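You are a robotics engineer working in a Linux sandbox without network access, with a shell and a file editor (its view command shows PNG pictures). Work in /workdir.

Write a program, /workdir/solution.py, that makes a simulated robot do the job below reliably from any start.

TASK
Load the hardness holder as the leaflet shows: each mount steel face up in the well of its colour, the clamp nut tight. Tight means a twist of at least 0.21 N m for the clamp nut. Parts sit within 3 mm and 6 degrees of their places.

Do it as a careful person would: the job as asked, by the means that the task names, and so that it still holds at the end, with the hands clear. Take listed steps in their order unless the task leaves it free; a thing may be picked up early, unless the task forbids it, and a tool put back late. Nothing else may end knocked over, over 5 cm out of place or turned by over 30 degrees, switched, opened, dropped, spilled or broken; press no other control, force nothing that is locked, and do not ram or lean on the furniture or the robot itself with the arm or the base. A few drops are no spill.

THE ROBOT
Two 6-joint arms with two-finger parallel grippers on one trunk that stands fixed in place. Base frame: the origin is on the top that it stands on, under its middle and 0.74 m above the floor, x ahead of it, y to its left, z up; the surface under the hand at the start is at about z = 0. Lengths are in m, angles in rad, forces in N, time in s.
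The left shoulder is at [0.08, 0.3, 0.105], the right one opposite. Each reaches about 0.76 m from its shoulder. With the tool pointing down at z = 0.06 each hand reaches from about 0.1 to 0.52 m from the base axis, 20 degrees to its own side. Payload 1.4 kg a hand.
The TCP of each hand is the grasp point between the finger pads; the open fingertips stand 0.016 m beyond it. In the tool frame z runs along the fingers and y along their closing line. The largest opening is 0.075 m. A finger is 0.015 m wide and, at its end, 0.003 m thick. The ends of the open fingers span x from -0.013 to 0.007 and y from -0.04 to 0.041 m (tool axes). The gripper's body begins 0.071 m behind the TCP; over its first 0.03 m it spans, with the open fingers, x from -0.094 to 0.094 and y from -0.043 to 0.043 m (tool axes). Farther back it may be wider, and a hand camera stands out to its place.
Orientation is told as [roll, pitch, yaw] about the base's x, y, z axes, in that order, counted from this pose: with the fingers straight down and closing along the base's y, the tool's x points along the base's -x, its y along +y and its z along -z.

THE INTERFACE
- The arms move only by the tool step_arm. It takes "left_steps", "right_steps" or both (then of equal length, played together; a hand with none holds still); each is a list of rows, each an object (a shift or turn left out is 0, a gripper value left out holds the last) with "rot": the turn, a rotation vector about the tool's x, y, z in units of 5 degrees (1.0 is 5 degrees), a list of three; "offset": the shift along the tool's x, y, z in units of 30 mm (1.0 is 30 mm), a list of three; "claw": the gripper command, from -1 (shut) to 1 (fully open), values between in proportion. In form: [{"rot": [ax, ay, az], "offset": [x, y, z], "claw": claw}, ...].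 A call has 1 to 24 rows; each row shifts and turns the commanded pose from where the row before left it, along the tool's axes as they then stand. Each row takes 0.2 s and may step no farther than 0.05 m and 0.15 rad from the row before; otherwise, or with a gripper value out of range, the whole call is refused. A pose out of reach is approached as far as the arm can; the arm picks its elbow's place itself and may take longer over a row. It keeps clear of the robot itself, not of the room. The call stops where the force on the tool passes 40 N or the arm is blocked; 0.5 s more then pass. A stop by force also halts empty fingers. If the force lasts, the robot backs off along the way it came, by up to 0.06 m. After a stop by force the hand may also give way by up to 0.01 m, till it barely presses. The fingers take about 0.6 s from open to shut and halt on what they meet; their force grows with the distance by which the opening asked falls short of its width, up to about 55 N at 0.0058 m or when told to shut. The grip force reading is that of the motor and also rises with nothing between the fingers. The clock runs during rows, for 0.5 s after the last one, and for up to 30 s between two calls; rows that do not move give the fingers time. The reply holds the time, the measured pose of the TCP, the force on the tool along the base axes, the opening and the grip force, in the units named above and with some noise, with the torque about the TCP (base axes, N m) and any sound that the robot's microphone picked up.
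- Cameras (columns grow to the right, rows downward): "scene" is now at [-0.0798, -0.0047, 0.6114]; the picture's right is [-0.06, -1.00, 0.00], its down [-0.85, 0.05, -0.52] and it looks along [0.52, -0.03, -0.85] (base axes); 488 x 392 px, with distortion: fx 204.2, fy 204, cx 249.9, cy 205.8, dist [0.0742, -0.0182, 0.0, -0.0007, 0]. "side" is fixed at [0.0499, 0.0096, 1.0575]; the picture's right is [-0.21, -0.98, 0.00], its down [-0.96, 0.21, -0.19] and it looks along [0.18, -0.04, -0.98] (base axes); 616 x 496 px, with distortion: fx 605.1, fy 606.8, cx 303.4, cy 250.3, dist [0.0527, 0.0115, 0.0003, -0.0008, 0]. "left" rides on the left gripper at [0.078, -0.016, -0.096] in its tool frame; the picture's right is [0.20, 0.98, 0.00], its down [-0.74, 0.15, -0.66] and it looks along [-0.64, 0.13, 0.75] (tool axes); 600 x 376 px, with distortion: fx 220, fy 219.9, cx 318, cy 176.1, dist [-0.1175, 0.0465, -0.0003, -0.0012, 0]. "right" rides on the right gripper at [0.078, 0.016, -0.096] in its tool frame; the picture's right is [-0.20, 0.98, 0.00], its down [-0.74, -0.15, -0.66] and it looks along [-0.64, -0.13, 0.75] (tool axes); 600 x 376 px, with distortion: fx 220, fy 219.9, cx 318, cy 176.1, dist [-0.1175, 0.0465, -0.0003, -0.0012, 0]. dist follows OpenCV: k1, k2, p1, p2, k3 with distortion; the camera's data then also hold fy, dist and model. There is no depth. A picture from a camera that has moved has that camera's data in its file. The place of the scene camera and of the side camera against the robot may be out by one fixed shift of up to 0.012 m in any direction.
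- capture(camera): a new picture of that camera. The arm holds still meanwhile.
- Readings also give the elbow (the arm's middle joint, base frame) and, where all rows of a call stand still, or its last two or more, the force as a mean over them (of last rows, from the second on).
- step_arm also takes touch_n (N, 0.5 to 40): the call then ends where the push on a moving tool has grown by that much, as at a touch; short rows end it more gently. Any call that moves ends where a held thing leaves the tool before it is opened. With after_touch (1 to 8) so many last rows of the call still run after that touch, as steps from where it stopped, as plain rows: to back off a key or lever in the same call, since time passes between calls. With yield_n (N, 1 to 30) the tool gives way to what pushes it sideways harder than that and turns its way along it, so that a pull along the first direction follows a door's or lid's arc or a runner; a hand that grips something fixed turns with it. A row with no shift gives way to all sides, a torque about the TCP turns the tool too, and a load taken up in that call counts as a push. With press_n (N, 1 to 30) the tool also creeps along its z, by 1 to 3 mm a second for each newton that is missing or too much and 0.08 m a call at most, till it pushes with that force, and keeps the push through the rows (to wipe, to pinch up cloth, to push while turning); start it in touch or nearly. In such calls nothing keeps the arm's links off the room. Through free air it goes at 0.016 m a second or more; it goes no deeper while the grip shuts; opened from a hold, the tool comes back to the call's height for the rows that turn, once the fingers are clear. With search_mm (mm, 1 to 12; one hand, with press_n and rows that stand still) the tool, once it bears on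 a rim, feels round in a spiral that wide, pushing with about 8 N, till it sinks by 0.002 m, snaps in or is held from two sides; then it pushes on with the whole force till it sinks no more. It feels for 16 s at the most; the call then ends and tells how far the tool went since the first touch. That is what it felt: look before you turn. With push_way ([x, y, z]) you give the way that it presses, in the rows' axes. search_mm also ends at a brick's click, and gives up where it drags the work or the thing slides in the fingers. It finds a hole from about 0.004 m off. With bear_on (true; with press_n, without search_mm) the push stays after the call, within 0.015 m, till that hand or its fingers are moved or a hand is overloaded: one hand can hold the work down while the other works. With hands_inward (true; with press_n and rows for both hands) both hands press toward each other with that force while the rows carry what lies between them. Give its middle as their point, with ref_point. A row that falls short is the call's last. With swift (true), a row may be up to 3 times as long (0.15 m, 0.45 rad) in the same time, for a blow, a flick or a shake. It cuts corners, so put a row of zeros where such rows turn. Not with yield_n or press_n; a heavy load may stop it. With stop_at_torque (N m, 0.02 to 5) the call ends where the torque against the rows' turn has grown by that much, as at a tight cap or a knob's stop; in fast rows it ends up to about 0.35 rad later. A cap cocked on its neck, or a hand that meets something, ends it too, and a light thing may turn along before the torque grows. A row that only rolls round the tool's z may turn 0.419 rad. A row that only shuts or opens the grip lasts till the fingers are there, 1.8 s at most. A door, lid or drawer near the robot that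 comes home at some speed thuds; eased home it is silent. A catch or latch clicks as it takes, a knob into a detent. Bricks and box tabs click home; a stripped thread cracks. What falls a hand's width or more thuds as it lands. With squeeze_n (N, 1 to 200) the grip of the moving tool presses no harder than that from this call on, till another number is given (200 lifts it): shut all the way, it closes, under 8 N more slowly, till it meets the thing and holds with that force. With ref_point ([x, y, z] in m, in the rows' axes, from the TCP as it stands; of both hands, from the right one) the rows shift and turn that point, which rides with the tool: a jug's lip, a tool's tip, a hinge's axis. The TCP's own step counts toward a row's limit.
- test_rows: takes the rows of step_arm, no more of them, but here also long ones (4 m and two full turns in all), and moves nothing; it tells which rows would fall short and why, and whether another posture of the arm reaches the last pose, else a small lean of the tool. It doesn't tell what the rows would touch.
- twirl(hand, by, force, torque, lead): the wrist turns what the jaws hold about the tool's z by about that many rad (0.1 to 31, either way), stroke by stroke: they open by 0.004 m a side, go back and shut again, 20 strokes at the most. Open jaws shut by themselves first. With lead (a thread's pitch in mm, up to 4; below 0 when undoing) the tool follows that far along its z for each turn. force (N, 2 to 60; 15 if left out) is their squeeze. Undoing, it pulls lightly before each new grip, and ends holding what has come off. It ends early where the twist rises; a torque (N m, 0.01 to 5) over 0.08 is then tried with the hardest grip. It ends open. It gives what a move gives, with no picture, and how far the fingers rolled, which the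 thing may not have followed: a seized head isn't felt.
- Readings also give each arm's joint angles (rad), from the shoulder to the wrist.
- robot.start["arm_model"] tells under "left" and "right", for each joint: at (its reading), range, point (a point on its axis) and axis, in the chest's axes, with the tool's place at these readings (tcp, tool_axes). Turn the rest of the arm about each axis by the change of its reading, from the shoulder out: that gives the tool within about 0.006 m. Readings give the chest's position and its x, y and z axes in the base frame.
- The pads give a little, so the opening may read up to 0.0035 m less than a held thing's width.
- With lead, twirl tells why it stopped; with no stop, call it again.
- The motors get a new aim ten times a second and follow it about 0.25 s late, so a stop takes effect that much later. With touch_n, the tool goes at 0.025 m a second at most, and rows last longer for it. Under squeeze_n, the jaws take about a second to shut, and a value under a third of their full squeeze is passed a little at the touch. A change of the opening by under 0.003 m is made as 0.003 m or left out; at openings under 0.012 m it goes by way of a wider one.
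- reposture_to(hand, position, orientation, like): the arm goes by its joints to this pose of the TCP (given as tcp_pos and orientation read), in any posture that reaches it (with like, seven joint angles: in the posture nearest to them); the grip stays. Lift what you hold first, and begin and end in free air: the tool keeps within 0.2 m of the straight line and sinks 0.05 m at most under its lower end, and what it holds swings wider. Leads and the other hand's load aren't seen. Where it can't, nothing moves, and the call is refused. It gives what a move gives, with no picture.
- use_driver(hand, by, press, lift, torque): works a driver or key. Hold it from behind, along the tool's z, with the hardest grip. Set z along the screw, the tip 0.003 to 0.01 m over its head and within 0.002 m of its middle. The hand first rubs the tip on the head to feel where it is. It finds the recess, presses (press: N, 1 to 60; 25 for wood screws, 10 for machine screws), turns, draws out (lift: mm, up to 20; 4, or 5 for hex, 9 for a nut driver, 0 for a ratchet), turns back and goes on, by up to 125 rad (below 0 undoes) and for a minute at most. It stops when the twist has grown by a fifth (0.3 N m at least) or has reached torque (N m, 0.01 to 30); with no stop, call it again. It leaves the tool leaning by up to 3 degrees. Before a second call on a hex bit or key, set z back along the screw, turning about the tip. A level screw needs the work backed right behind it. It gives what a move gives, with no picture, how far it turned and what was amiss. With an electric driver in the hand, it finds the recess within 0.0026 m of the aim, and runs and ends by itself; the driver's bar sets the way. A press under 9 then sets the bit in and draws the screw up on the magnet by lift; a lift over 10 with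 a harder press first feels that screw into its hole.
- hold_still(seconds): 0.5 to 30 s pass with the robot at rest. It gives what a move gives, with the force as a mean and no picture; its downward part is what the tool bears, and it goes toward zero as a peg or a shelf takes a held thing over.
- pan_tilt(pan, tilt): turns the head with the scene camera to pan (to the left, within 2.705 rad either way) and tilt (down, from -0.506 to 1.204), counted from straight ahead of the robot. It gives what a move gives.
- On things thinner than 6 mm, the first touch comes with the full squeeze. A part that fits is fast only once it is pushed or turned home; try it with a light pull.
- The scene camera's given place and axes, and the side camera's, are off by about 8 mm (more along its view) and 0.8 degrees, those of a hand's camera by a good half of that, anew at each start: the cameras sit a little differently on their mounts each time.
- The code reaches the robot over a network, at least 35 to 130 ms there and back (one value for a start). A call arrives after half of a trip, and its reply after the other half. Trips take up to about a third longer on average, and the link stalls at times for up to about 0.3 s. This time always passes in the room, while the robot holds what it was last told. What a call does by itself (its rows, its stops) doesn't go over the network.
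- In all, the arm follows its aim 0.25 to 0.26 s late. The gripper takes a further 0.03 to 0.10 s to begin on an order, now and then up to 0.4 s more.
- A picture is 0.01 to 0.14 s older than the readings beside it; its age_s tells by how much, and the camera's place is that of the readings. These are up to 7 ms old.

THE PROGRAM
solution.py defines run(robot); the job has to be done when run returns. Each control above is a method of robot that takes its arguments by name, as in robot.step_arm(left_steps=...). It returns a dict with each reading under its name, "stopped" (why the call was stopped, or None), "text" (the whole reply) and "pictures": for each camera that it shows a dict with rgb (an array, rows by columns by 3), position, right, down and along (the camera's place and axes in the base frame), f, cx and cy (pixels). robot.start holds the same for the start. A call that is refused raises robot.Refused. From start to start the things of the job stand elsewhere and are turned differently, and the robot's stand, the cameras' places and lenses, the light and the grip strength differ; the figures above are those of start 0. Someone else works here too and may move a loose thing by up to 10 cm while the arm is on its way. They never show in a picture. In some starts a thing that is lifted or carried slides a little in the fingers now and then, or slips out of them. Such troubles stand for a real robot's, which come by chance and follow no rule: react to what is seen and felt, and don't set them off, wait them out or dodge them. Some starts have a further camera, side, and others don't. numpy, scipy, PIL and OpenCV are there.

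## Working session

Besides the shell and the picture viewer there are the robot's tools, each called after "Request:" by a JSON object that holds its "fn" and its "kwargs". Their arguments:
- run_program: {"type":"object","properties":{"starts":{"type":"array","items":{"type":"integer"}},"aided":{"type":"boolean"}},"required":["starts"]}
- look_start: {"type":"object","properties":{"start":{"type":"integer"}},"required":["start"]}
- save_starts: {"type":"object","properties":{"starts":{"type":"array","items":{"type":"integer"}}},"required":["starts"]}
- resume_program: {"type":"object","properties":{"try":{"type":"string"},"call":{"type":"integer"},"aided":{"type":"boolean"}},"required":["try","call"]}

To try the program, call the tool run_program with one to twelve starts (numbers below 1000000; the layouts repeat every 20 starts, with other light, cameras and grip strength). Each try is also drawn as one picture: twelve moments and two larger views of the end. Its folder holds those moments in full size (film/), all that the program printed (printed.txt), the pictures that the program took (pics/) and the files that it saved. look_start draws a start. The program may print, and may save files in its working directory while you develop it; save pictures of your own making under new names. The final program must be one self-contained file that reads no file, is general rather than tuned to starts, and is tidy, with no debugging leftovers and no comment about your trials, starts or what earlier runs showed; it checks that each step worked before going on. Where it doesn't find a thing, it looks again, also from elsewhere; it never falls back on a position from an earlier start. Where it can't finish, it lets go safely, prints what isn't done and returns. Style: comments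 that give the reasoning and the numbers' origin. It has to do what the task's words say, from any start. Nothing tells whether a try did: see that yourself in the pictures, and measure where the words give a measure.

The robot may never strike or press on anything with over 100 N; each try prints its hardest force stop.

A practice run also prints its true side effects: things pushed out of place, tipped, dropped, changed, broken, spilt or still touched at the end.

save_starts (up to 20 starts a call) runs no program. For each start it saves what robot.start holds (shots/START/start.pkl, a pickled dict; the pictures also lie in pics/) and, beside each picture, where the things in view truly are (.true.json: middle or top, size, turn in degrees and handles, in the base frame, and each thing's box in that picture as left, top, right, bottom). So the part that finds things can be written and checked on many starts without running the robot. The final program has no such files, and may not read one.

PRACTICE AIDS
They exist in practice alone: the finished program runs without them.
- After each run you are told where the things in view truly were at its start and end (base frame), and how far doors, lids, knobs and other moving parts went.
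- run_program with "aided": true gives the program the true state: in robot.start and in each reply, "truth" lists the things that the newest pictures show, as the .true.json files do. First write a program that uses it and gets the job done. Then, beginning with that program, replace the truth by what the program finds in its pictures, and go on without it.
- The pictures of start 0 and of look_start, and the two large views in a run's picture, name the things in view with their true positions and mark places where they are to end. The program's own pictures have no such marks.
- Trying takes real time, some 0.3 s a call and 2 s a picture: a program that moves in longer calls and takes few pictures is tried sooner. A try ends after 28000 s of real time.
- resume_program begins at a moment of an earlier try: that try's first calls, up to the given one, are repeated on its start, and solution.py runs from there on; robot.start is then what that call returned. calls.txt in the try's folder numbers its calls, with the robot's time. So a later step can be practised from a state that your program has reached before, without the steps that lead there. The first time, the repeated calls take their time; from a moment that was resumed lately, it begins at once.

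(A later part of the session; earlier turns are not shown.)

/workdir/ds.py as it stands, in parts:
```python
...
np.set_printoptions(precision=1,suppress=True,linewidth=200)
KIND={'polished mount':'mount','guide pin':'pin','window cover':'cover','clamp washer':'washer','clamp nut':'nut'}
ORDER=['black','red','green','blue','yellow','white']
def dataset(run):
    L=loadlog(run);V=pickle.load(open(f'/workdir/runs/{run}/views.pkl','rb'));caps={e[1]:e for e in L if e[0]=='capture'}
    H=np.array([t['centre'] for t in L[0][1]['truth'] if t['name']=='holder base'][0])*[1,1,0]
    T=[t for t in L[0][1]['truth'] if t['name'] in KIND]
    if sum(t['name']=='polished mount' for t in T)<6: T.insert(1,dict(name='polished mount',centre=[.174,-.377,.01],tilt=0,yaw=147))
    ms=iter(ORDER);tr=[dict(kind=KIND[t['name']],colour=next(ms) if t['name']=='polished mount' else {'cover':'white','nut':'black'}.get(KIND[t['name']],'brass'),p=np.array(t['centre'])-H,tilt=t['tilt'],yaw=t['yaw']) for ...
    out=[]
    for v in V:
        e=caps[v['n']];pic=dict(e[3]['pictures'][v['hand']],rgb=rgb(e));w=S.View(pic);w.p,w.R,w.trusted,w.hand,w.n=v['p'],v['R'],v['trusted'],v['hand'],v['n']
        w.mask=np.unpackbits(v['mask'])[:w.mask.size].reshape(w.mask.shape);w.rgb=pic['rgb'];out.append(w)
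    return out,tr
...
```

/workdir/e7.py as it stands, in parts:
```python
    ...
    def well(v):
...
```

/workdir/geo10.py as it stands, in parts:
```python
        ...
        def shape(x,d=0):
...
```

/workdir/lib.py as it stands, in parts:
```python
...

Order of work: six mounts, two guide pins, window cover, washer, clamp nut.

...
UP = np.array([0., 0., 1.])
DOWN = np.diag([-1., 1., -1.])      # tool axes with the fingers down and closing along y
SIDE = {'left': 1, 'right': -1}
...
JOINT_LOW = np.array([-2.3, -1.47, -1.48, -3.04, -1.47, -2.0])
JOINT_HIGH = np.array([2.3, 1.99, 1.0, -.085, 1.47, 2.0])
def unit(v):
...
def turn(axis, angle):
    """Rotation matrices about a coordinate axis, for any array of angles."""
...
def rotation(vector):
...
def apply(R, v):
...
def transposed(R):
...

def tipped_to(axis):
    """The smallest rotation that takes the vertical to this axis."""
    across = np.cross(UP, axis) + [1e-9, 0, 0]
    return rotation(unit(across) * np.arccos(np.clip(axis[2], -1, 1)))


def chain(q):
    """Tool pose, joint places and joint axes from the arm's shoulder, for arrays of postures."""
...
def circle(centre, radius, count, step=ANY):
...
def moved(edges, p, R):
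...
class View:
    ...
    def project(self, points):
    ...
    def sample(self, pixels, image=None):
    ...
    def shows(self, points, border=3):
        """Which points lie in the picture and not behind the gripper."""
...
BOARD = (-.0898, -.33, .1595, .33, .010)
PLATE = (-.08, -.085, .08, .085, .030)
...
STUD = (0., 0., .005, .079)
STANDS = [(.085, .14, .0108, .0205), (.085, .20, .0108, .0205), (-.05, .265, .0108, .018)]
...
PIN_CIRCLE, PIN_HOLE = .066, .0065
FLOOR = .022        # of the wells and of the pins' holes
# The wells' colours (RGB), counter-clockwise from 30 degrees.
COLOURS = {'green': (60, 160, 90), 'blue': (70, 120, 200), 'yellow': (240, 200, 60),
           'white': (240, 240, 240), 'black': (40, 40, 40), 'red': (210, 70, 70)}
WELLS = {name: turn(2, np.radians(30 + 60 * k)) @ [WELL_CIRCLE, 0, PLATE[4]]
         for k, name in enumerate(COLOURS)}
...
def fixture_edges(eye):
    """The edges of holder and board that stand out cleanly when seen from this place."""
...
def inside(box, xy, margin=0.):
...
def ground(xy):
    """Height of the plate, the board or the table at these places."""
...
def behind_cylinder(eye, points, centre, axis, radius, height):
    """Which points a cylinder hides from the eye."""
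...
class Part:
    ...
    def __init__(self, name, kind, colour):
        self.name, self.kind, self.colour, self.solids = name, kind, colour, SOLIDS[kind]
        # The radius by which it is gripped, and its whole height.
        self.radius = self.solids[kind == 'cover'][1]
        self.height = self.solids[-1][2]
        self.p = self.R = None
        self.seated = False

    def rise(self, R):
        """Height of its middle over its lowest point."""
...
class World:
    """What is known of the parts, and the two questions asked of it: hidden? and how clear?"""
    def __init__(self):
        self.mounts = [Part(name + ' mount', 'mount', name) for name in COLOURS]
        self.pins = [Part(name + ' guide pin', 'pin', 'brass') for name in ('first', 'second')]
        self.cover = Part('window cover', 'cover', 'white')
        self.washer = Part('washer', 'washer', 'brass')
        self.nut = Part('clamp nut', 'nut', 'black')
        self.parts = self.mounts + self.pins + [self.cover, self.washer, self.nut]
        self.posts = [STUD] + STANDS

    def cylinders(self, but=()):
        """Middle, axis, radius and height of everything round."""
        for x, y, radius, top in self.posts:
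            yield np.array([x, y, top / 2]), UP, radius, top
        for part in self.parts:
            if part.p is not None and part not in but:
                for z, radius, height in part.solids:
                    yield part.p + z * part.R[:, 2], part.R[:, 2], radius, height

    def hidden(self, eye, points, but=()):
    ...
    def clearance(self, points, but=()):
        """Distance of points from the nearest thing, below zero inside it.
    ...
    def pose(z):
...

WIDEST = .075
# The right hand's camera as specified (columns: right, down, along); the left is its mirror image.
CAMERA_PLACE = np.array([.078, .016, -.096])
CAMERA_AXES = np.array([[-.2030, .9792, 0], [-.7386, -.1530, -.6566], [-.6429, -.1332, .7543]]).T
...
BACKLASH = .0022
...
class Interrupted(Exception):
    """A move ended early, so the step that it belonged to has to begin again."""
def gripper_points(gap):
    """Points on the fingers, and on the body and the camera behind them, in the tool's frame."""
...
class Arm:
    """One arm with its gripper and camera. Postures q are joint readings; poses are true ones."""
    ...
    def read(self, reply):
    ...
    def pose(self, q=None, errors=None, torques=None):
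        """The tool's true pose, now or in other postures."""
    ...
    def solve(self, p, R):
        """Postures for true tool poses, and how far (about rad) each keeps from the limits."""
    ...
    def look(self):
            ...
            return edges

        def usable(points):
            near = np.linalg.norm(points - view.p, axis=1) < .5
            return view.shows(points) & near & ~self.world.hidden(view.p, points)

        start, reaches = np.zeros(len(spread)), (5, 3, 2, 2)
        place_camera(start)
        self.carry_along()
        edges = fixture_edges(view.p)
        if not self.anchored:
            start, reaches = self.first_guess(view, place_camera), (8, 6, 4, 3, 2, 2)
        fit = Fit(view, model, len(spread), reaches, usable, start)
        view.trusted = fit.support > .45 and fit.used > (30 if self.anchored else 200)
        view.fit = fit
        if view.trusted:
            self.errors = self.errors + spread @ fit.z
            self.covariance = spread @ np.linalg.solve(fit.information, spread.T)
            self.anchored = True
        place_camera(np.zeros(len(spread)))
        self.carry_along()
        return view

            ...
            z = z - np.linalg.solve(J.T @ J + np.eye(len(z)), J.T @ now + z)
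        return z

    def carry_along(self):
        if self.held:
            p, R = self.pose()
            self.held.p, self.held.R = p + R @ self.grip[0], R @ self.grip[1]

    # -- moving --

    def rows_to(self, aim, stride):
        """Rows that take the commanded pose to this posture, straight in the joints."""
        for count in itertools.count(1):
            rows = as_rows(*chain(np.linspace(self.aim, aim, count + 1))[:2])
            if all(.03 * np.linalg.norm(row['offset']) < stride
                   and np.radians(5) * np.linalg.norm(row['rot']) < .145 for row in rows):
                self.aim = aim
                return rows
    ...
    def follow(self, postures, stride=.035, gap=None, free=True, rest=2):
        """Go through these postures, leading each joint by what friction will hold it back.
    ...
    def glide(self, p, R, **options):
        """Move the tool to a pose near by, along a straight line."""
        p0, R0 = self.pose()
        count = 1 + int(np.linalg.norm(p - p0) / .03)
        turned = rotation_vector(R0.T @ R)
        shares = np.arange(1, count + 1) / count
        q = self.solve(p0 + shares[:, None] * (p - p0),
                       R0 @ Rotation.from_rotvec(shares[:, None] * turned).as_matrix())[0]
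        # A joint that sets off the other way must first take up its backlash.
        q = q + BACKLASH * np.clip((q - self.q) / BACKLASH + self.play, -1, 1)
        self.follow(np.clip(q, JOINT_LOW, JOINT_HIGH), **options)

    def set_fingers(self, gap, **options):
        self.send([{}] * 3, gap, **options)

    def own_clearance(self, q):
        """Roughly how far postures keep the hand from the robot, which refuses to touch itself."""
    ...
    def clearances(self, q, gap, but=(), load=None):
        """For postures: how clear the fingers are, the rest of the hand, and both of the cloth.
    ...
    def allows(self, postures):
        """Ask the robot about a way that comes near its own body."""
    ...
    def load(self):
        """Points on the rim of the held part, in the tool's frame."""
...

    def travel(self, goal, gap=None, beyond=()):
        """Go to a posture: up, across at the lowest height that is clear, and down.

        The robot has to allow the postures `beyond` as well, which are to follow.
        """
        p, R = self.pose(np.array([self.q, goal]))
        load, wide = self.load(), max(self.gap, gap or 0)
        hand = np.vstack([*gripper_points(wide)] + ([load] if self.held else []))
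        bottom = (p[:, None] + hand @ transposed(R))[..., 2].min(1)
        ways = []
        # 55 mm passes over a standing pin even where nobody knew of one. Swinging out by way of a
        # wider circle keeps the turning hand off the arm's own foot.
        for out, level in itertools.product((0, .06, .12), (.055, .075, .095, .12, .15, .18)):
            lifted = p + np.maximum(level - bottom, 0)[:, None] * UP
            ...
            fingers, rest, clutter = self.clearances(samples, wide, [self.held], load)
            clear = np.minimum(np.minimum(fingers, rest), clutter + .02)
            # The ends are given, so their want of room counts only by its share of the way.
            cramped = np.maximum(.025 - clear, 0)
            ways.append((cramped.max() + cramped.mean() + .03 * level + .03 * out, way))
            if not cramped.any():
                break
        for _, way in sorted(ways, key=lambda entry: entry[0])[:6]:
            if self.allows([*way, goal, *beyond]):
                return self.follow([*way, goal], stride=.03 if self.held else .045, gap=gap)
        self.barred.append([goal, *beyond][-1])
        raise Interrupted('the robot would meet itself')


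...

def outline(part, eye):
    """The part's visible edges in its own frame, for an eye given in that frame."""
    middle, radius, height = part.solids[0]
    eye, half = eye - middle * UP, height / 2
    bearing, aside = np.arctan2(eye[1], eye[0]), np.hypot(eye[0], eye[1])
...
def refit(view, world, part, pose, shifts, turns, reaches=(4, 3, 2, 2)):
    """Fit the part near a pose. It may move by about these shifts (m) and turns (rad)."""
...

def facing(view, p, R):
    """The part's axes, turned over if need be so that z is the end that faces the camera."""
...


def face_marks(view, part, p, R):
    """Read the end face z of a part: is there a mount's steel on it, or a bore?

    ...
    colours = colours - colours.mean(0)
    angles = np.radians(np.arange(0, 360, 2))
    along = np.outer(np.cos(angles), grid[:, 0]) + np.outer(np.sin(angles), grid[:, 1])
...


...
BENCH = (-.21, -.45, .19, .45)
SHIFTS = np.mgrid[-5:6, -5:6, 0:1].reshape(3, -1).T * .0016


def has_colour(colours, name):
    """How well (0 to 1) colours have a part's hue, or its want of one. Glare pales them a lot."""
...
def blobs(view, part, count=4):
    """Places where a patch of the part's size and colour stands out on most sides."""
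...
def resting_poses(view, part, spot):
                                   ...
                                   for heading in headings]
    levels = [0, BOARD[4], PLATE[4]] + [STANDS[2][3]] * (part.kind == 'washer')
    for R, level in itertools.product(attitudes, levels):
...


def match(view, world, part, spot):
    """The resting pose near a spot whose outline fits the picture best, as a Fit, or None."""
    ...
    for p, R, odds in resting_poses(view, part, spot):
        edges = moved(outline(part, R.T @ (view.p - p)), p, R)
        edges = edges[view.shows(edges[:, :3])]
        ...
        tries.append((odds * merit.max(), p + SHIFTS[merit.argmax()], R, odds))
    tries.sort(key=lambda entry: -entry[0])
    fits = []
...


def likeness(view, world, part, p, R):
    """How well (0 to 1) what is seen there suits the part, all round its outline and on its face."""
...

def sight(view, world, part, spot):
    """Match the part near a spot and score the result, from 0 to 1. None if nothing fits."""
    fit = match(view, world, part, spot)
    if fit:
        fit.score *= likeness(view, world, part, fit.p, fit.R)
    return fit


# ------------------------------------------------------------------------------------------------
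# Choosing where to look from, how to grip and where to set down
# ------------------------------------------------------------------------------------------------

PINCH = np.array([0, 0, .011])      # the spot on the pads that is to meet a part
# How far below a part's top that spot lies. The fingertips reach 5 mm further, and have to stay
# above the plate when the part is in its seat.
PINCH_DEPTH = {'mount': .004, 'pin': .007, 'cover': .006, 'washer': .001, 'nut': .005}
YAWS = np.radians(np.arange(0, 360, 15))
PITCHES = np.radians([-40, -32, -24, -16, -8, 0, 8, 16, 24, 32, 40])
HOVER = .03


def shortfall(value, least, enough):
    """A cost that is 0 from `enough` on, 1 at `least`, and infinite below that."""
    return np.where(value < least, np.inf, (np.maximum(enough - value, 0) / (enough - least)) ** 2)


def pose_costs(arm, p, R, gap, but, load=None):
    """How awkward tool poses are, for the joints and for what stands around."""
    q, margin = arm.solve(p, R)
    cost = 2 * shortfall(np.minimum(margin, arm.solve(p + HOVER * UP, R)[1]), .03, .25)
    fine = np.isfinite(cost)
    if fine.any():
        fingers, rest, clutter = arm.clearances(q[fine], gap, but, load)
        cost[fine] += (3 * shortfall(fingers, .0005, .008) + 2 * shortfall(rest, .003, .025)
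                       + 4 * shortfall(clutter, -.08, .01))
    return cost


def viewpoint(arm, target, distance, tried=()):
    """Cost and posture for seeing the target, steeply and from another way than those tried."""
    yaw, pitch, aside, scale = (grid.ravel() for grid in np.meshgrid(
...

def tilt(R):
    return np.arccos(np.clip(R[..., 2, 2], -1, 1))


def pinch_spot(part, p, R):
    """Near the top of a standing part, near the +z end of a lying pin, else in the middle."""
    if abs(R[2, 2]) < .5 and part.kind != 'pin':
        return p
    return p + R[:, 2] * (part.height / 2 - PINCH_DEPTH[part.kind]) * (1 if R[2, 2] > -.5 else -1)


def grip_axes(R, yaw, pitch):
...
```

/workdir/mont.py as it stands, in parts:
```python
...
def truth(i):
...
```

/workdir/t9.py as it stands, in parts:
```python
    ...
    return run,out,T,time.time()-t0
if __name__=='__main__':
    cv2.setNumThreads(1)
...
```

```bash
cd /workdir && export OMP_NUM_THREADS=1 OPENBLAS_NUM_THREADS=1; python3 - <<'E'
s=open('src/e_track.py').read()
s=s.replace("angles = np.radians(np.arange(0, 360, 2))","angles = np.radians(np.arange(360))")
s=s.rstrip('\n')+'''


def adopt(view, part, p, R):
    """Take over a measured pose. An outline tells nothing of spin or ends, so these are kept."""
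    if part.kind != 'cover' and part.p is not None:
        axis = part.R.T @ R[:, 2]
        R = part.R @ tipped_to(axis if axis[2] > 0 else -axis)
    part.p, part.R = p, R if part.kind == 'mount' or R[2, 2] > -.5 else R @ DOWN
    marks = face_marks(view, part, p, facing(view, p, R)) if part.kind == 'mount' else None
    # The steel is a mirror: what it reflects can spoil its shape, so only clear readings count.
    if marks and marks[0] > (.6 if part.steel == 'seen' else .4):
        part.R, part.steel = marks[2], 'seen'


def measure_grip(view, arm):
    """Measure how the held part sits in the fingers. False if its outline is not to be found."""
    part, (p, R) = arm.held, arm.pose()

    def fitted(start):
        # The pads fix the part sideways, but it may slide on them and swivel between them.
        return refit(view, arm.world, part, start, np.diag([.001, .0007, .001]) @ R.T,
                     np.diag([.01, .03, .03 * (part.kind == 'cover')]) @ R.T)

    fit = fitted((part.p, part.R))
    if fit.support < .6:
        pivot = p + R @ PINCH
        swivels = [rotation(angle * R[:, 1]) for angle in np.arange(-.5, .51, .1)]
        starts = [best_shift(view, part, pivot + swivel @ (part.p - pivot), swivel @ part.R,
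                             SHIFTS[:, [0, 2, 1]] @ R.T) + (swivel @ part.R,) for swivel in swivels]
        slid = fitted(max(starts, key=lambda start: start[0])[1:])
        fit = slid if slid.support > fit.support + .15 else fit
    arm.last_fit = fit  #D
    if fit.support < .35:
        return False
    adopt(view, part, fit.p, fit.R)
    arm.grip = R.T @ (part.p - p), R.T @ part.R
    return True


'''
s=s.replace('''def facing(view''','''def best_shift(view, part, p, R, shifts):
    """Try the outline at all these shifts: the best merit (0 to 1) and the place that has it."""
    edges = moved(outline(part, R.T @ (view.p - p)), p, R)
    edges = edges[view.shows(edges[:, :3])]
    if len(edges) < 12:
        return 0., p
    pixels, normals = view.normals(edges)
    pixels = pixels + (view.project(p + shifts) - view.project(p))[:, None]
    step = normals * max(1, .001 * view.focal[0] / np.linalg.norm(p - view.p))
    across, along = (np.linalg.norm(view.sample(pixels + way) - view.sample(pixels - way), axis=-1)
                     for way in (step, step[:, ::-1] * [-1, 1]))
    merit = ((across - along) / (across + 20)).mean(1)
    return merit.max(), p + shifts[merit.argmax()]


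def facing(view''')
s=s.replace('''def outline(part''','''SHIFTS = np.mgrid[-5:6, -5:6, 0:1].reshape(3, -1).T * .0016


def outline(part''',1)
open('src/e_track.py','w').write(s)

s=open('src/f_find.py').read()
s=s.replace("SHIFTS = np.mgrid[-5:6, -5:6, 0:1].reshape(3, -1).T * .0016\n","")
a=s.index("        edges = moved(outline(part, R.T");b=s.index("    tries.sort(")
s=s[:a]+'''        merit, p = best_shift(view, part, p, R, SHIFTS)
        tries.append((odds * merit, p, R, odds))
'''+s[b:]
a=s.index("    levels = [0, BOARD[4]");b=s.index("def match")
s=s[:a]+'''    stand = STANDS[2]
    p = view.p + (spot - view.p) * (stand[3] + part.height / 2 - view.p[2]) / (spot[2] - view.p[2])
    if part.kind == 'washer' and np.linalg.norm(p[:2] - stand[:2]) < .015:
        yield p, np.eye(3), 1.
        return
    for R, level in itertools.product(attitudes, (0, BOARD[4], PLATE[4], FLOOR)):
        p = view.p + (spot - view.p) * (level + part.rise(R) - view.p[2]) / (spot[2] - view.p[2])
        # What is under the part and at its two ends; the place is still unsure by some mm.
        reach = np.hypot(part.radius, part.height / 2) * unit(R[:, 2] * [1, 1, 0])
        under = ground(p + .007 * np.array([[1, 1, 0], [-1, 1, 0], [1, -1, 0], [-1, -1, 0]]))
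        if level == FLOOR:
            if R[2, 2] == 1 and part.kind == 'mount' and any(
                    np.linalg.norm((p - well)[:2]) < .007 for well in WELLS.values()):
                yield p, R, 1.
        elif R[2, 2] == 1:
            if level == under.max():
                yield p, R, 1.
        elif R[2, 2] < .01:
            if level in under:
                yield p, R, .9
        elif level == ground(p + reach):
            # A part leans only on something: mostly a step, seldom cloth or another part.
            yield p, R, .95 if ground(p - reach) > level else .75


'''+s[b:]
a=s.index("def sight(")
s=s[:a]+'''def sight(view, world, part, spot):
    """Match the part near a spot and score the result, from 0 to 1. None if nothing fits."""
    fit = match(view, world, part, spot)
    if fit:
        fit.score *= likeness(view, world, part, fit.p, fit.R)
        fit.view, fit.like = view, (part.kind, part.colour)
    return fit


def in_plain_view(view, world, part):
    """Whether the part could not be missed in this picture, if it is where it is thought to be."""
    _, radius, height = part.solids[0]
    rim = circle(part.p + height / 4 * UP, radius, 12)[:, :3]
    return (np.linalg.norm(part.p - view.p) < .36 and unit(view.p - part.p)[2] > .55
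            and (view.shows(rim, 8) & ~world.hidden(view.p, rim, [part])).mean() > .8)


def accounted_for(world, fit):
    """Whether a sighting is only another, known part seen again, or was found to be nothing."""
    beyond = fit.p + .03 * unit(fit.p - fit.view.p)
    for part in world.parts:
        for middle, radius, height in part.solids if part.p is not None else ():
            if behind_cylinder(fit.view.p, beyond[None], part.p + middle * part.R[:, 2],
                               part.R[:, 2], radius + .003, height + .004)[0]:
                return True
    return any(like == fit.like and np.linalg.norm(fit.p - p) < .012 for like, p in world.mirages)


def assign(world, sightings, least):
    """Give the sightings that score at least so much to the missing parts, the best first."""
    for fit in sorted(sightings, key=lambda fit: -fit.score):
        for part in world.missing():
            if fit.score >= least and fit.like == (part.kind, part.colour) \\
                    and not accounted_for(world, fit):
                adopt(fit.view, part, fit.p, fit.R)
                part.quality = 0.


def observe(view, world, parts):
    """Measure these parts anew where the picture shows them; forget those that are gone.

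    Gives the sightings of whatever parts are then missing. The clear ones are taken at once.
    """
    for part in parts:
        if part.p is None or not in_plain_view(view, world, part):
            continue
        fit = sight(view, world, part, part.p)
        score = fit.score if fit else 0.
        quality = score * (1 if view.trusted else .8) / np.linalg.norm(part.p - view.p)
        if score > .4:
            part.doubts = 0
            if quality > part.quality:
                adopt(view, part, fit.p, fit.R)
                part.quality = quality
        elif score < .25:
            # Glare can hide a part from one place, but hardly from two.
            part.doubts += 1
            if part.doubts > 1:
                part.forget()
    sightings = []
    for part in {(part.kind, part.colour): part for part in world.missing()}.values():
        for fit in filter(None, (sight(view, world, part, spot) for spot in blobs(view, part))):
            # The plate is full of round things in the parts' colours, and parts seldom lie on it.
            fit.score *= .55 if inside(PLATE, fit.p) else 1
            sightings.append(fit)
    assign(world, sightings, .7)
    return sightings


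'''
open('src/f_find.py','w').write(s)

s=open('src/c_world.py').read()
s=s.replace('''        self.p = self.R = None
        self.seated = False
''','''        self.forget()

    def forget(self):
        self.p = self.R = None
        self.seated = False
        self.steel = None       # 'seen' or 'inferred' once z is known to be a mount's steel face
        self.quality, self.doubts = 0., 0   # of the sighting behind the pose; misses since then
''')
s=s.replace('''        self.posts = [STUD] + STANDS

''','''        self.posts = [STUD] + STANDS
        self.mirages = []       # sightings that came to nothing when looked at from near by

    def missing(self):
        return [part for part in self.parts if part.p is None]

    def loose(self):
        return [part for part in self.parts if not part.seated]

''')
open('src/c_world.py','w').write(s)

s=open('src/d_arm.py').read()
s=s.replace('''WIDEST = .075
''','''WIDEST = .075
PINCH = np.array([0, 0, .011])      # the spot on the pads that is to meet a part
''')
s=s.replace('''        edges = fixture_edges(view.p)
''','''        edges, cover = fixture_edges(view.p), self.world.cover
        if cover.seated:        # it hides the rings, but stud and pins hold it to about 0.5 mm
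            edges = np.vstack([edges, moved(outline(cover, cover.R.T @ (view.p - cover.p)),
                                            cover.p, cover.R)])
''')
s=s.replace('''            return view.shows(points) & near & ~self.world.hidden(view.p, points)
''','''            hidden = self.world.hidden(view.p, points)
            if cover.seated:
                hidden &= (points[:, 2] < COVER_SEAT - .001) | self.world.hidden(view.p, points, [cover])
            return view.shows(points) & near & ~hidden
''')
s=s.replace("        view.fit = fit\n","        view.fit = fit  #D\n")
a=s.index("        # A joint that sets off the other way");b=s.index("    def set_fingers")
s=s[:a]+'''        self.follow(self.past_backlash(q), **options)

    def past_backlash(self, q):
        """The readings at which the links truly stand as in these postures, coming from here."""
        q = q + BACKLASH * np.clip((q - self.q) / BACKLASH + self.play, -1, 1)
        return np.clip(q, JOINT_LOW, JOINT_HIGH)

'''+s[b:]
s=s.replace('''            self.carry_along()
            if reply['stopped'] or''','''            self.carry_along()
            if self.held and self.gap < 2 * self.held.radius - .008:
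                self.let_slip()
                self.aim, self.in_step = self.q, False
                raise Interrupted('a part has slipped out of the fingers')
            if reply['stopped'] or''')
s=s.replace('''    # -- moving --
''','''    def let_slip(self):
        """The held part has gone; it is best looked for under where it was last."""
        self.world.last_seen, self.held = self.held.p, self.held.forget()

    # -- moving --
''')
s=s.replace('''            if self.allows([*way, goal, *beyond]):''','''            if self.allows([*way, *descent, *beyond]):''').replace("return self.follow([*way, goal], stride","return self.follow([*way, *descent], stride")
s=s.replace("def travel(self, goal, gap=None, beyond=()):","def travel(self, *descent, gap=None, beyond=()):").replace('''        """Go to a posture: up, across at the lowest height that is clear, and down.
''','''        """Go up, across at the lowest height that is clear, and down through the given postures.
''').replace("p, R = self.pose(np.array([self.q, goal]))","p, R = self.pose(np.array([self.q, descent[0]]))").replace("self.barred.append([goal, *beyond][-1])","self.barred.append([*descent, *beyond][-1])")
open('src/d_arm.py','w').write(s)
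s=open('src/c_world.py').read()
s=s.replace("FLOOR = .022        # of the wells and of the pins' holes\n","FLOOR = .022        # of the wells and of the pins' holes\nCOVER_SEAT = FLOOR + .020       # the cover lies on the mounts\n")
s=s.replace("        self.mirages = []  ","        self.last_seen = np.zeros(3)        # where a search should begin\n        self.mirages = []  ")
open('src/c_world.py','w').write(s)
E
cat > src/g_plan.py <<'E'
# ------------------------------------------------------------------------------------------------
# Choosing where to look from, how to grip and where to set down
# ------------------------------------------------------------------------------------------------

# How far below a part's top it is pinched. The fingertips reach 5 mm further, and have to stay
# above the plate when the part is in its seat.
PINCH_DEPTH = {'mount': .004, 'pin': .007, 'cover': .006, 'washer': 0., 'nut': .005}
# A part that is let go on its rim falls flat if it leans less than atan(width / height), which is
# 56 degrees for a mount and 19 for a pin. These limits (rad) keep well inside that.
SAFE_LEAN = {'mount': .6, 'pin': .15, 'cover': .08, 'washer': .3, 'nut': .5}
YAWS = np.radians(np.arange(0, 360, 15))
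PITCHES = np.radians([-40, -32, -24, -16, -8, 0, 8, 16, 24, 32, 40])
# Tool axes with a level closing line, by pitch and yaw.
ATTITUDES = turn(2, YAWS) @ turn(1, PITCHES)[:, None] @ DOWN
HOVER = .03
RELAY_COST = 2.5        # what one more pick and place is worth, against awkward poses


def shortfall(value, least, enough):
    """A cost that is 0 from `enough` on, 1 at `least`, and infinite below that."""
    return np.where(value < least, np.inf, (np.maximum(enough - value, 0) / (enough - least)) ** 2)


def pose_costs(arm, p, R, gap, but):
    """How awkward tool poses are, for the joints and for what stands around."""
    q, margin = arm.solve(p, R)
    cost = 2 * shortfall(np.minimum(margin, arm.solve(p + HOVER * UP, R)[1]), .03, .25)
    fine = np.isfinite(cost)
    if fine.any():
        fingers, rest, clutter = arm.clearances(q[fine], gap, but)
        cost[fine] += (3 * shortfall(fingers, .0005, .008) + 2 * shortfall(rest, .003, .025)
                       + 4 * shortfall(clutter, -.08, .01))
    return cost


def viewpoint(arm, target, distance, wanted=-UP, tried=()):
    """Cost, posture and line of sight for a look at the target, as near the wanted way as can be.

    Lines of sight that were tried before are avoided.
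    """
    yaw, pitch, aside, scale = (grid.ravel() for grid in np.meshgrid(
        YAWS, np.radians(range(-30, 31, 10)), (-.5, 0, .5), (.8, 1, 1.2)))
    R = turn(2, yaw) @ turn(1, pitch) @ DOWN
    # These rays are drawn well above the fingertips in the picture.
    ray = apply(R @ arm.camera_axes, unit(np.c_[aside, 0 * aside - .4, 0 * aside + 1]))
    p = target - distance * scale[:, None] * ray - R @ arm.camera_place
    q, margin = arm.solve(p, R)
    cost = (shortfall(margin, 0, .1) + 6 * (1 - ray @ wanted) + .3 * np.abs(q - arm.q).max(1)
            + np.abs(aside) + 2 * np.abs(scale - 1) + shortfall(p[:, 2], .07, .08))
    for way in tried:
        cost += 3 * shortfall(np.linalg.norm(ray - way, axis=1), 0, .6)
    likely = cost.argsort()[:400]
    fingers, rest, clutter = arm.clearances(q[likely], WIDEST, [arm.held])
    cost = (cost[likely] + shortfall(np.minimum(fingers, rest), .02, .04)
            + shortfall(clutter, -.02, .02))
    best = likely[cost.argmin()]
    return cost.min(), q[best], ray[best]


def opening(part):
    return 2 * part.radius + .012


def grip_pose(part, p, R, yaw, pitch):
    """Tool poses that close squarely across a part's axis, about along the level line at `yaw`."""
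    closing = turn(2, yaw)[..., 1]
    closing = unit(closing - (closing @ R[:, 2])[..., None] * R[:, 2])
    up = unit(UP - closing[..., 2:] * closing)
    tool = np.stack([np.cross(closing, up), closing, up], -1) @ turn(1, pitch) @ DOWN
    # Near the top of a standing part, near the +z end of a lying pin, else in the middle.
    end = (abs(R[2, 2]) > .5 or part.kind == 'pin') * (1 if R[2, 2] > -.5 else -1)
    place = p + end * R[:, 2] * (part.height / 2 - PINCH_DEPTH[part.kind]) - tool @ PINCH
    # On a low part the pinch moves up a little, so that the fingertips clear the ground.
    tips = place[..., None, :] + gripper_points(opening(part))[0][:16] @ transposed(tool)
    lack = np.clip(.0015 - (tips[..., 2] - ground(tips)).min(-1), 0, .004)
    return place + lack[..., None] * UP, tool


def grips(arm, part, yaws=None, pitches=PITCHES):
    """The ways to take a part where it is: cost, yaw, pitch, and the part's pose in the tool."""
    p, R = part.p, part.R
    if yaws is None:
        yaws = (YAWS if abs(R[2, 2]) > .5 else YAWS[::12]) + np.arctan2(R[1, 2], R[0, 2])
    yaw, pitch = (grid.ravel() for grid in np.meshgrid(yaws, pitches))
    place, tool = grip_pose(part, p, R, yaw, pitch)
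    cost = (pose_costs(arm, place, tool, opening(part), [part]) + 2 * pitch ** 2
            + shortfall(-np.abs(tool[:, 2, 1]), -.45, 0))
    order = cost.argsort()[:np.isfinite(cost).sum()]
    back = transposed(tool[order])
    return cost[order], yaw[order], pitch[order], apply(back, p - place[order]), back @ R


def standing_costs(arm, part, p, gap):
    """Costs, by pitch and yaw, of having the hand on the part while it stands upright at p."""
    place, tool = grip_pose(part, p, np.eye(3), *np.meshgrid(YAWS, PITCHES))
    return pose_costs(arm, place, tool, gap, [part]) + 2 * PITCHES[:, None] ** 2


class Seat:
    """Where a part belongs: its middle, the turns that it may have, and the arms that may do it.

    `rim` is the height at which its underside meets the seat, and `play` how well it must be aimed.
    """

    def __init__(self, part, xy, floor, rim, play, yaws, arms):
        self.p = np.array([xy[0], xy[1], floor + part.height / 2])
        self.floor, self.rim, self.play = floor, rim, play
        self.yaws, self.arms = np.array(yaws), arms
        # The hand can spin the nut only about its own axis, so that has to be upright.
        self.slant_cost = 300 if part.kind == 'nut' else 3


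class Move:
    """One pick and place: the arm, the grip's yaw and pitch, and the part's pose at the end."""

    def __init__(self, cost=np.inf, arm=None, yaw=0., pitch=0., p=None, R=None, final=False):
        self.cost, self.arm, self.yaw, self.pitch = cost, arm, yaw, pitch
        self.p, self.R, self.final = p, R, final


def cheapest(moves):
    return min(moves, key=lambda move: move.cost, default=Move())


def direct_move(arm, part, ways, seat):
    """The best of these grips for taking the part straight to its seat."""
    cost, yaw, pitch, held_p, held_R = ways
    R = turn(2, seat.yaws)
    tool = R @ transposed(held_R)[:, None]
    # Part and fingers may end 2 mm high; the part then drops that far when it is let go.
    place = seat.p + .002 * UP - apply(tool, held_p[:, None])
    # A slanting tool is less sure in place, and sees the seat less well.
    cost = cost[:, None] + seat.slant_cost * tilt(tool @ DOWN) ** 2
    over = place + (seat.rim - seat.floor) * UP
    cost = cost + 2 * shortfall(arm.solve(over, tool)[1], .03, .15)
    # Only the likeliest are worth the test for clearance.
    likely = np.unravel_index(cost.ravel().argsort()[:min(np.isfinite(cost).sum(), 400)], cost.shape)
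    if not len(likely[0]):
        return Move()
    cost = cost[likely] + pose_costs(arm, place[likely], tool[likely], 2 * part.radius + .006, [part])
    grip, end = (index[cost.argmin()] for index in likely)
    return Move(cost.min(), arm, yaw[grip], pitch[grip], seat.p, R[end], True)


class Relays:
    """Free spots on the board for setting a part down, and the cost of going on from each."""

    def __init__(self, world, arms, part, seat):
        self.part, width = part, part.solids[0][1]
        spots = np.mgrid[-.055:.14:.035, -.29:.3:.03, 0:1].reshape(3, -1).T + BOARD[4] * UP
        room = np.min([np.linalg.norm((spots - centre)[:, :2], axis=1) - radius
                       for centre, _, radius, _ in world.cylinders([part])], 0)
        spots = spots[(room > width + .018) & inside(BOARD, spots, -min(width + .015, .06))
                      & ~inside(PLATE, spots, width + .008)]
        self.spots = spots[np.abs(spots[:, 1]).argsort()[:40]]
        self.standing = {arm: np.array([standing_costs(arm, part, spot + part.height / 2 * UP,
                                                       opening(part)) for spot in self.spots])
                         .reshape(-1, *ATTITUDES.shape[:2]) for arm in arms}
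        # From a standing part, by its turn: the hand keeps its pitch and its yaw on the part.
        self.upright = np.full((len(self.spots), len(YAWS)), np.inf)
        for arm in seat.arms if seat else ():
            there = (standing_costs(arm, part, seat.p + .002 * UP, 2 * part.radius + .006)
                     + seat.slant_cost * PITCHES[:, None] ** 2)
            there = np.min([np.roll(there, -step, 1) for step in yaw_steps(seat.yaws)], 0)
            self.upright = np.minimum(self.upright, np.stack(
                [(self.standing[arm] + np.roll(there, step, 1)).min((1, 2))
                 for step in range(len(YAWS))], 1))
        if not seat:
            self.upright[:] = 0
        # From a lying part, by where its top points: the hand has to come leaning over that end.
        best = np.min(list(self.standing.values()), 0)
        self.lying = 2 * RELAY_COST + 3 + np.minimum(
            best[:, -2:].min(1), np.roll(best[:, :2].min(1), len(YAWS) // 2, 1))

    def move(self, arm, ways):
        """The best of these grips for a move to one of the spots, counting what is then left."""
        part, (cost, yaw, pitch, held_p, held_R) = self.part, (values[:120] for values in ways)
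        R = ATTITUDES @ held_R[:, None, None]
        lean, safe = tilt(R), SAFE_LEAN[part.kind]
        spin = yaw_steps(np.arctan2(R[..., 1, 0] - R[..., 0, 1], R[..., 0, 0] + R[..., 1, 1]))
        heading = yaw_steps(np.arctan2(R[..., 1, 2], R[..., 0, 2]))
        onward = self.upright[:, spin] + 3 * shortfall(-lean, -safe, 0)
        if part.kind == 'mount':    # on its side it is steady within 33 degrees
            onward = np.minimum(onward, self.lying[:, heading]
                                + 3 * shortfall(-np.abs(lean - np.pi / 2), -.4, 0))
        total = RELAY_COST + cost[:, None, None] + self.standing[arm][:, None] + onward
        likely = total.ravel().argsort()[:min(np.isfinite(total).sum(), 60)]
        if not len(likely):
            return Move()
        spot, grip, *attitude = np.unravel_index(likely, total.shape)
        tool, R = ATTITUDES[tuple(attitude)], R[(grip, *attitude)]
        p = self.spots[spot] + part.rise(R)[:, None] * UP
        # The table was for an upright part held as usual; this is the pose as it will truly be.
        total = total.ravel()[likely] + np.maximum(0, pose_costs(
            arm, p + .001 * UP - apply(tool, held_p[grip]), tool, opening(part), [part])
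            - self.standing[arm][(spot, *attitude)])
        best = total.argmin()
        return Move(total[best], arm, yaw[grip[best]], pitch[grip[best]], p[best], R[best])


def yaw_steps(angles):
    return np.round(angles / YAWS[1]).astype(int) % len(YAWS)


def plan(world, arms, part, seat, ways):
    """The best next move for a part, given each arm's ways to grip it. No seat: just aside."""
    ways = {arm: way for arm, way in ways.items() if len(way[0])}
    moves = [direct_move(arm, part, way, seat) for arm, way in ways.items()
             if seat and arm in seat.arms and (part.kind != 'mount' or part.steel == 'seen')]
    if ways and cheapest(moves).cost > RELAY_COST + min(way[0][0] for way in ways.values()) + 1:
        relays = Relays(world, arms, part, seat)
        moves += [relays.move(arm, way) for arm, way in ways.items()]
    return cheapest(moves)


E
python3 - <<'E'
s=open('/workdir/src/a_geom.py').read()
s=s.replace('''def tipped_to(axis):''','''def tilt(R):
    """Angle between the z axis of these frames and the vertical."""
    return np.arccos(np.clip(R[..., 2, 2], -1, 1))


def spin(R):
    """Their turn about the vertical, once they are tipped upright."""
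    return np.arctan2(R[..., 1, 0] - R[..., 0, 1], R[..., 0, 0] + R[..., 1, 1])


def tipped_to(axis):''')
open('/workdir/src/a_geom.py','w').write(s)
s=open('/workdir/src/g_plan.py').read()
s=s.replace('''        spin = yaw_steps(np.arctan2(R[..., 1, 0] - R[..., 0, 1], R[..., 0, 0] + R[..., 1, 1]))
''','').replace("self.upright[:, spin]","self.upright[:, yaw_steps(spin(R))]")
open('/workdir/src/g_plan.py','w').write(s)
E
./build.sh; cat > t14.py <<'E'
# offline planner check on true layouts
from lib import *
from mont import load,truth
import sys,time
np.set_printoptions(precision=1,suppress=True,linewidth=200)
KIND={'polished mount':'mount','guide pin':'pin','window cover':'cover','clamp washer':'washer','clamp nut':'nut'}
def setup(i):
    class R: start=load(i)
    T=truth(i);H=np.array([t['centre'] for t in T if t['name']=='holder base'][0])*[1,1,0];w=World();A=[Arm(R,h,w,H,np.eye(3)) for h in SIDE]
    ms=[t for t in T if t['name']=='polished mount']
    if i==5: ms=sorted(ms,key=lambda t:[.282,.174,.231,.404,.178,.359].index(t['centre'][0]))
    pairs=[(w.mounts[list(COLOURS).index(c)],t) for c,t in zip(('black','red','green','blue','yellow','white'),ms)]+list(zip(w.pins,[t for t in T if t['name']=='guide pin']))+[(p,[t for t in T if KIND.get(t['name'])==p.kind][0]) for p in(w.cover,w.washer,w.nut)]
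    for p,t in pairs:
        p.p=np.array(t['centre'])-H;p.R=turn(2,np.radians(t['yaw']+90));p.steel='seen'
        if t['tilt']>3: p.R=rotation(np.radians(t['tilt'])*np.array([-1,0,0] if p.p[1]>.33 else [0,-1,0]))@p.R
    return w,A
def seats(w,A):
    near=[min(A,key=lambda a:np.linalg.norm(a.foot[:2]))]
    return {**{m:Seat(m,WELLS[m.colour],FLOOR,.03,.001,[0.],A) for m in w.mounts},**{p:Seat(p,(x,0),FLOOR,.03,.001,YAWS,A) for p,x in zip(w.pins,(.066,-.066))},w.cover:Seat(w.cover,(0,0),.042,.079,.001,[0,np.pi],A),w.washer:Seat(w.washer,(0,0),.062,.079,.001,YAWS,A),w.nut:Seat(w.nut,(0,0),.066,.079,.001,YAWS,near)}
if __name__=='__main__':
  for i in eval(sys.argv[1]):
    w,A=setup(i);S=seats(w,A);s='';t0=time.time()
    for group in (w.mounts,w.pins,[w.cover],[w.washer],[w.nut]):
        while any(not p.seated for p in group):
            part=min((p for p in group if not p.seated),key=lambda p:min([np.inf]+[c for a in A for c in grips(a,p)[0][:1]]));s+=' |'+(part.colour[:3] if part.kind=='mount' else part.kind[:3])
            for k in range(5):
                m=plan(w,A,part,S[part],{a:grips(a,part) for a in A})
                if not np.isfinite(m.cost): s+=' NONE';break
                s+=' %s%.0f/%.0f'%(m.arm.hand[0].upper() if m.final else m.arm.hand[0],m.cost,np.degrees(m.pitch))
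                if m.final: break
                if tilt(m.R)<.8: part.R=turn(2,spin(m.R))
                else: z=unit(m.R[:,2]*[1,1,0]);part.R=rotation(np.cross(m.R[:,2],z))@m.R;s+='~'
                part.p=np.r_[m.p[:2],.01+part.rise(part.R)]
            part.p,part.R,part.seated=S[part].p,np.eye(3),True
    print(i,'%.0fs'%(time.time()-t0),s,flush=True)
E
(python3 t14.py 'range(0,10)' > /tmp/a.txt 2>&1 &) ; python3 t14.py 'range(10,20)' > /tmp/b.txt 2>&1; sleep 20; cat /tmp/a.txt /tmp/b.txt
```

```text
0 1s  |yel R0/0 |bla R0/0 |gre R0/0 |red R0/8 |blu R0/8 |whi L2/16 |pin L0/-16 |pin R0/0 |cov R0/0 |was R2/8 |nut l3/0 R0/0
1 2s  |gre L0/8 |yel R0/0 |whi R0/0 |bla L1/-24 |red R0/0 |blu r6/40 R0/0 |pin L1/-16 |pin L0/16 |cov R0/0 |was R2/8 |nut l3/0 R0/0
2 2s  |blu R0/0 |yel R0/0 |whi R0/0 |red R0/0 |bla R0/0 |gre l12/16~ r5/-40 R0/0 |pin R0/-8 |pin L0/-8 |cov R0/0 |was R2/8 |nut l3/0 R0/0
3 2s  |whi L0/8 |bla L1/-24 |red R0/0 |gre R0/-8 |blu R0/8 |yel l9/16 R0/0 |pin R0/0 |pin R0/0 |cov R0/0 |was R2/8 |nut l3/0 R0/0
4 1s  |gre L0/0 |yel L0/0 |bla L0/0 |red R0/8 |blu R2/24 |whi NONE |pin L0/0 |pin R0/8 |cov R0/0 |was L1/0 |nut L0/0
5 1s  |gre R0/8 |blu R0/0 |bla L1/16 |whi L1/0 |yel L3/8 |red R1/8 |pin L0/-16 |pin R0/0 |cov R0/0 |was R2/8 |nut R0/0
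6 1s  |whi L0/-16 |bla R0/8 |yel L1/-8 |red R0/8 |gre R1/8 |blu R3/32 |pin L0/-16 |pin R0/0 |cov R0/0 |was R2/8 |nut R1/0
7 1s  |whi R0/0 |bla L1/-24 |gre L1/0 |red R0/0 |blu R0/16 |yel R1/-24 |pin L0/-16 |pin R0/0 |cov R0/0 |was R2/8 |nut R0/0
8 1s  |gre L1/-16 |blu R0/0 |whi R0/0 |red R0/0 |bla L2/16 |yel L1/8 |pin L0/-16 |pin R0/0 |cov R0/0 |was R2/8 |nut l3/0 R0/0
9 1s  |gre L0/0 |blu L0/0 |yel L0/0 |whi L0/0 |bla L0/-8 |red R0/8 |pin L0/-8 |pin L0/-8 |cov R0/0 |was L1/0 |nut L0/0
10 1s  |gre L0/0 |blu R0/0 |yel L0/0 |bla L0/-8 |red R0/0 |whi L1/0 |pin L0/-8 |pin L0/0 |cov R0/0 |was L1/0 |nut L0/0
11 2s  |red L0/0 |bla L0/-8 |whi L1/8 |gre l10/16 L0/0 |yel L0/-8 |blu r4/24 L0/0 |pin L0/0 |pin L0/-16 |cov R0/-8 |was L1/0 |nut L0/0
12 1s  |gre L0/0 |bla L0/-8 |yel L1/8 |red R0/8 |blu R0/16 |whi L3/16 |pin L0/0 |pin L0/0 |cov R0/0 |was L3/8 |nut r3/-16 L0/0
13 1s  |gre L0/-8 |blu R0/0 |yel L0/0 |bla R0/0 |whi L0/8 |red r5/24 R0/0 |pin L0/-8 |pin L0/0 |cov R0/0 |was L1/0 |nut L0/0
14 1s  |gre L0/0 |yel R0/0 |whi L0/0 |bla L0/-8 |red R0/0 |blu r6/32 L0/0 |pin L0/-8 |pin L0/0 |cov R0/0 |was L1/0 |nut L0/0
15 1s  |gre L0/0 |blu L0/0 |whi L0/0 |bla L0/0 |red L0/-16 |yel L1/16 |pin L0/8 |pin L0/0 |cov R0/0 |was L1/0 |nut L0/0
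16 2s  |blu L0/0 |yel L0/0 |whi L0/0 |red R0/0 |gre L0/-8 |bla l9/16 R0/0 |pin R0/0 |pin L0/0 |cov R0/0 |was L2/0 |nut l3/0 R0/0
17 1s  |gre L0/0 |blu L0/0 |yel L0/0 |bla L0/8 |red R1/24 |whi L3/32 |pin L0/8 |pin L0/0 |cov R0/0 |was L1/0 |nut L0/0
18 1s  |blu R0/0 |yel L0/0 |whi L0/-16 |bla L1/-24 |red R0/0 |gre R0/-8 |pin L0/8 |pin L1/16 |cov R0/0 |was R2/8 |nut R0/0
19 1s  |gre L0/-16 |yel L0/-8 |whi R0/-8 |bla L1/16 |red R0/0 |blu R1/16 |pin L0/8 |pin L1/24 |cov R0/0 |was R2/8 |nut R0/0
```

```bash
cd /workdir && export OMP_NUM_THREADS=1 OPENBLAS_NUM_THREADS=1; cat > t15.py <<'E'
from t14 import *
np.set_printoptions(precision=2)
w,A=setup(4);part=w.mounts[3];a=A[0];print(part.p)
yaw,pitch=(g.ravel() for g in np.meshgrid(np.radians(np.arange(0,360,10)),np.radians(np.arange(-48,49,8))))
p,R=grip_pose(part,part.p,part.R,yaw,pitch);q,m=a.solve(p,R);m2=a.solve(p+.03*UP,R)[1];f,r,c=a.clearances(q,opening(part),[part]);own=a.own_clearance(q)
s=np.minimum(np.minimum(m,m2)/10,r)
for i in np.argsort(-s)[:10]: print(np.degrees([yaw[i],pitch[i]]),q[i],'margin %.2f %.2f fingers %.3f rest %.3f own %.3f clutter %.3f'%(m[i],m2[i],f[i],r[i],own[i],c[i]))
st=load(4);print({k:(j['at'],j['range']) for k,j in enumerate(st['arm_model']['left']['joints'])} if 'joints' in st['arm_model']['left'] else st['arm_model']['left'])
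E
python3 t15.py
```

```text
[-0.14  0.29  0.01]
[50. 48.] [ 0.54  0.37  0.79 -0.35 -0.25  0.23] margin 0.21 0.14 fingers 0.008 rest 0.002 own 0.002 clutter -0.049
[40. 48.] [ 0.42  0.4   0.75 -0.33 -0.21  0.19] margin 0.25 0.12 fingers 0.008 rest 0.002 own 0.003 clutter -0.029
[60. 48.] [ 0.66  0.34  0.84 -0.38 -0.28  0.26] margin 0.16 0.16 fingers 0.008 rest 0.001 own 0.001 clutter -0.063
[70. 32.] [ 0.72 -0.03  0.98 -0.45 -0.26  0.44] margin 0.02 0.09 fingers 0.020 rest 0.000 own 0.000 clutter -0.019
[270.  32.] [-1.07 -0.03  0.98 -0.45  0.26 -0.44] margin 0.02 0.09 fingers 0.020 rest 0.000 own 0.000 clutter 0.145
[280.  24.] [-0.9  -0.16  0.99 -0.46  0.2  -0.46] margin 0.01 0.09 fingers 0.021 rest -0.000 own -0.000 clutter 0.138
[60. 24.] [ 0.55 -0.16  0.99 -0.46 -0.2   0.46] margin 0.01 0.09 fingers 0.021 rest -0.000 own -0.000 clutter 0.007
[70. 48.] [ 0.8   0.31  0.89 -0.4  -0.31  0.3 ] margin 0.11 0.15 fingers 0.012 rest -0.001 own -0.001 clutter -0.069
[270.  48.] [-1.14  0.31  0.89 -0.4   0.31 -0.3 ] margin 0.11 0.15 fingers 0.019 rest -0.001 own -0.001 clutter 0.148
[280.  40.] [-0.99  0.18  0.89 -0.41  0.26 -0.32] margin 0.11 0.16 fingers 0.019 rest -0.001 own -0.001 clutter 0.140
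{'at': [0.01134, 0.43249, 0.0, 1.36031, 1.3528, 1.5502, 0.01868], 'range': [[-2.58309, 3.01942], [-1.53589, 2.05949], [0.0, 0.0], [0.03491, 3.05433], [-1.53589, 1.53589], [0.03491, 3.10669], [-2.05949, 2.05949]], 'point': [[0.06, 0.3, -0.0409], [0.08, 0.2997, 0.0], [0.08, 0.2997, 0.0], [0.1906, 0.2985, 0.2397], [0.4428, 0.2956, 0.2443], [0.482, 0.2952, 0.1702], [0.4424, 0.2949, 0.135]], 'axis': [[0.0, 0.0, -1.0], [0.0114, 0.9999, 0.0], [0.0, 0.0, 0.0], [0.0114, 0.9999, 0.0], [0.0114, 0.9999, 0.0], [0.9999, -0.0114, -0.0039], [0.0042, 0.0205, 0.9998]], 'slides': [False, False, False, False, False, False, False], 'tcp': [0.3978, 0.2919, 0.0043], 'tool_axes': [[-1.0, -0.0073, 0.0043], [-0.0074, 0.9998, -0.0205], [-0.0042, -0.0205, -0.9998]]}
```

```bash
cd /workdir && export OMP_NUM_THREADS=1 OPENBLAS_NUM_THREADS=1; cat > t15.py <<'E'
from t14 import *
import pickle
np.set_printoptions(precision=2)
w,A=setup(4);a=A[0];Q,y=pickle.load(open('v/self.pkl','rb'));p,R=chain(Q)[:2];r=np.hypot(p[:,0],p[:,1]);z=p[:,2]+.105;own=a.own_clearance(Q)
for i in np.argsort(r):
    if r[i]<.105 and z[i]<.045: print('%s r %.3f z %.3f own %.3f'%('X' if y[i] else 'ok',r[i],z[i],own[i]),Q[i],'pitch %.0f'%np.degrees(Q[i,1:4].sum()))
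E
python3 t15.py
```

```text
X r 0.065 z 0.032 own -0.029 [-1.45 -0.    0.89 -0.36  0.07 -0.12] pitch 30
X r 0.068 z 0.026 own -0.019 [ 0.12 -0.02  0.95 -0.4   0.16 -0.27] pitch 30
X r 0.070 z 0.039 own -0.018 [ 0.07 -0.03  0.89 -0.33  0.14 -0.24] pitch 30
X r 0.070 z 0.044 own -0.021 [-0.38 -0.42  1.   -0.33  0.14 -0.49] pitch 14
ok r 0.077 z 0.042 own -0.016 [ 0.23  0.09  0.79 -0.29 -0.06  0.08] pitch 34
X r 0.078 z 0.040 own -0.026 [-1.74 -0.31  0.93 -0.38  0.06 -0.25] pitch 14
X r 0.080 z 0.036 own -0.006 [ 0.83 -0.28  0.97 -0.39 -0.15  0.46] pitch 17
ok r 0.086 z 0.015 own -0.005 [-0.13  0.13  0.88 -0.44 -0.18  0.28] pitch 32
X r 0.088 z 0.043 own -0.001 [-0.   -0.25  0.93 -0.36 -0.18  0.49] pitch 18
X r 0.089 z 0.026 own 0.003 [-1.24 -0.02  0.96 -0.43  0.27 -0.45] pitch 29
X r 0.090 z 0.018 own -0.024 [ 0.04 -0.04  0.88 -0.47 -0.02  0.06] pitch 21
X r 0.093 z 0.023 own 0.002 [-1.56 -0.27  0.99 -0.49  0.13 -0.5 ] pitch 13
ok r 0.094 z 0.016 own 0.005 [-0.04 -0.12  0.97 -0.51 -0.19  0.47] pitch 20
X r 0.099 z 0.021 own -0.027 [-0.63 -0.28  0.96 -0.53  0.03 -0.22] pitch 8
X r 0.099 z 0.029 own -0.002 [-0.64 -0.24  0.93 -0.47  0.1  -0.42] pitch 13
ok r 0.099 z 0.030 own -0.002 [ 0.76  0.11  0.77 -0.37 -0.11  0.19] pitch 29
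X r 0.101 z 0.022 own -0.007 [-0.77 -0.38  1.   -0.53  0.04 -0.46] pitch 5
X r 0.102 z 0.043 own -0.013 [-1.88 -0.45  0.98 -0.4   0.13 -0.8 ] pitch 7
X r 0.102 z 0.038 own 0.006 [-1.12  0.12  0.75 -0.33  0.16 -0.25] pitch 31
ok r 0.103 z 0.035 own 0.001 [-0.9  -0.38  0.96 -0.45  0.11 -0.66] pitch 8
ok r 0.105 z 0.023 own 0.011 [ 0.6   0.01  0.94 -0.47 -0.32  0.53] pitch 28
ok r 0.105 z 0.041 own -0.002 [-0.01  0.08  0.72 -0.32 -0.05  0.1 ] pitch 28
```

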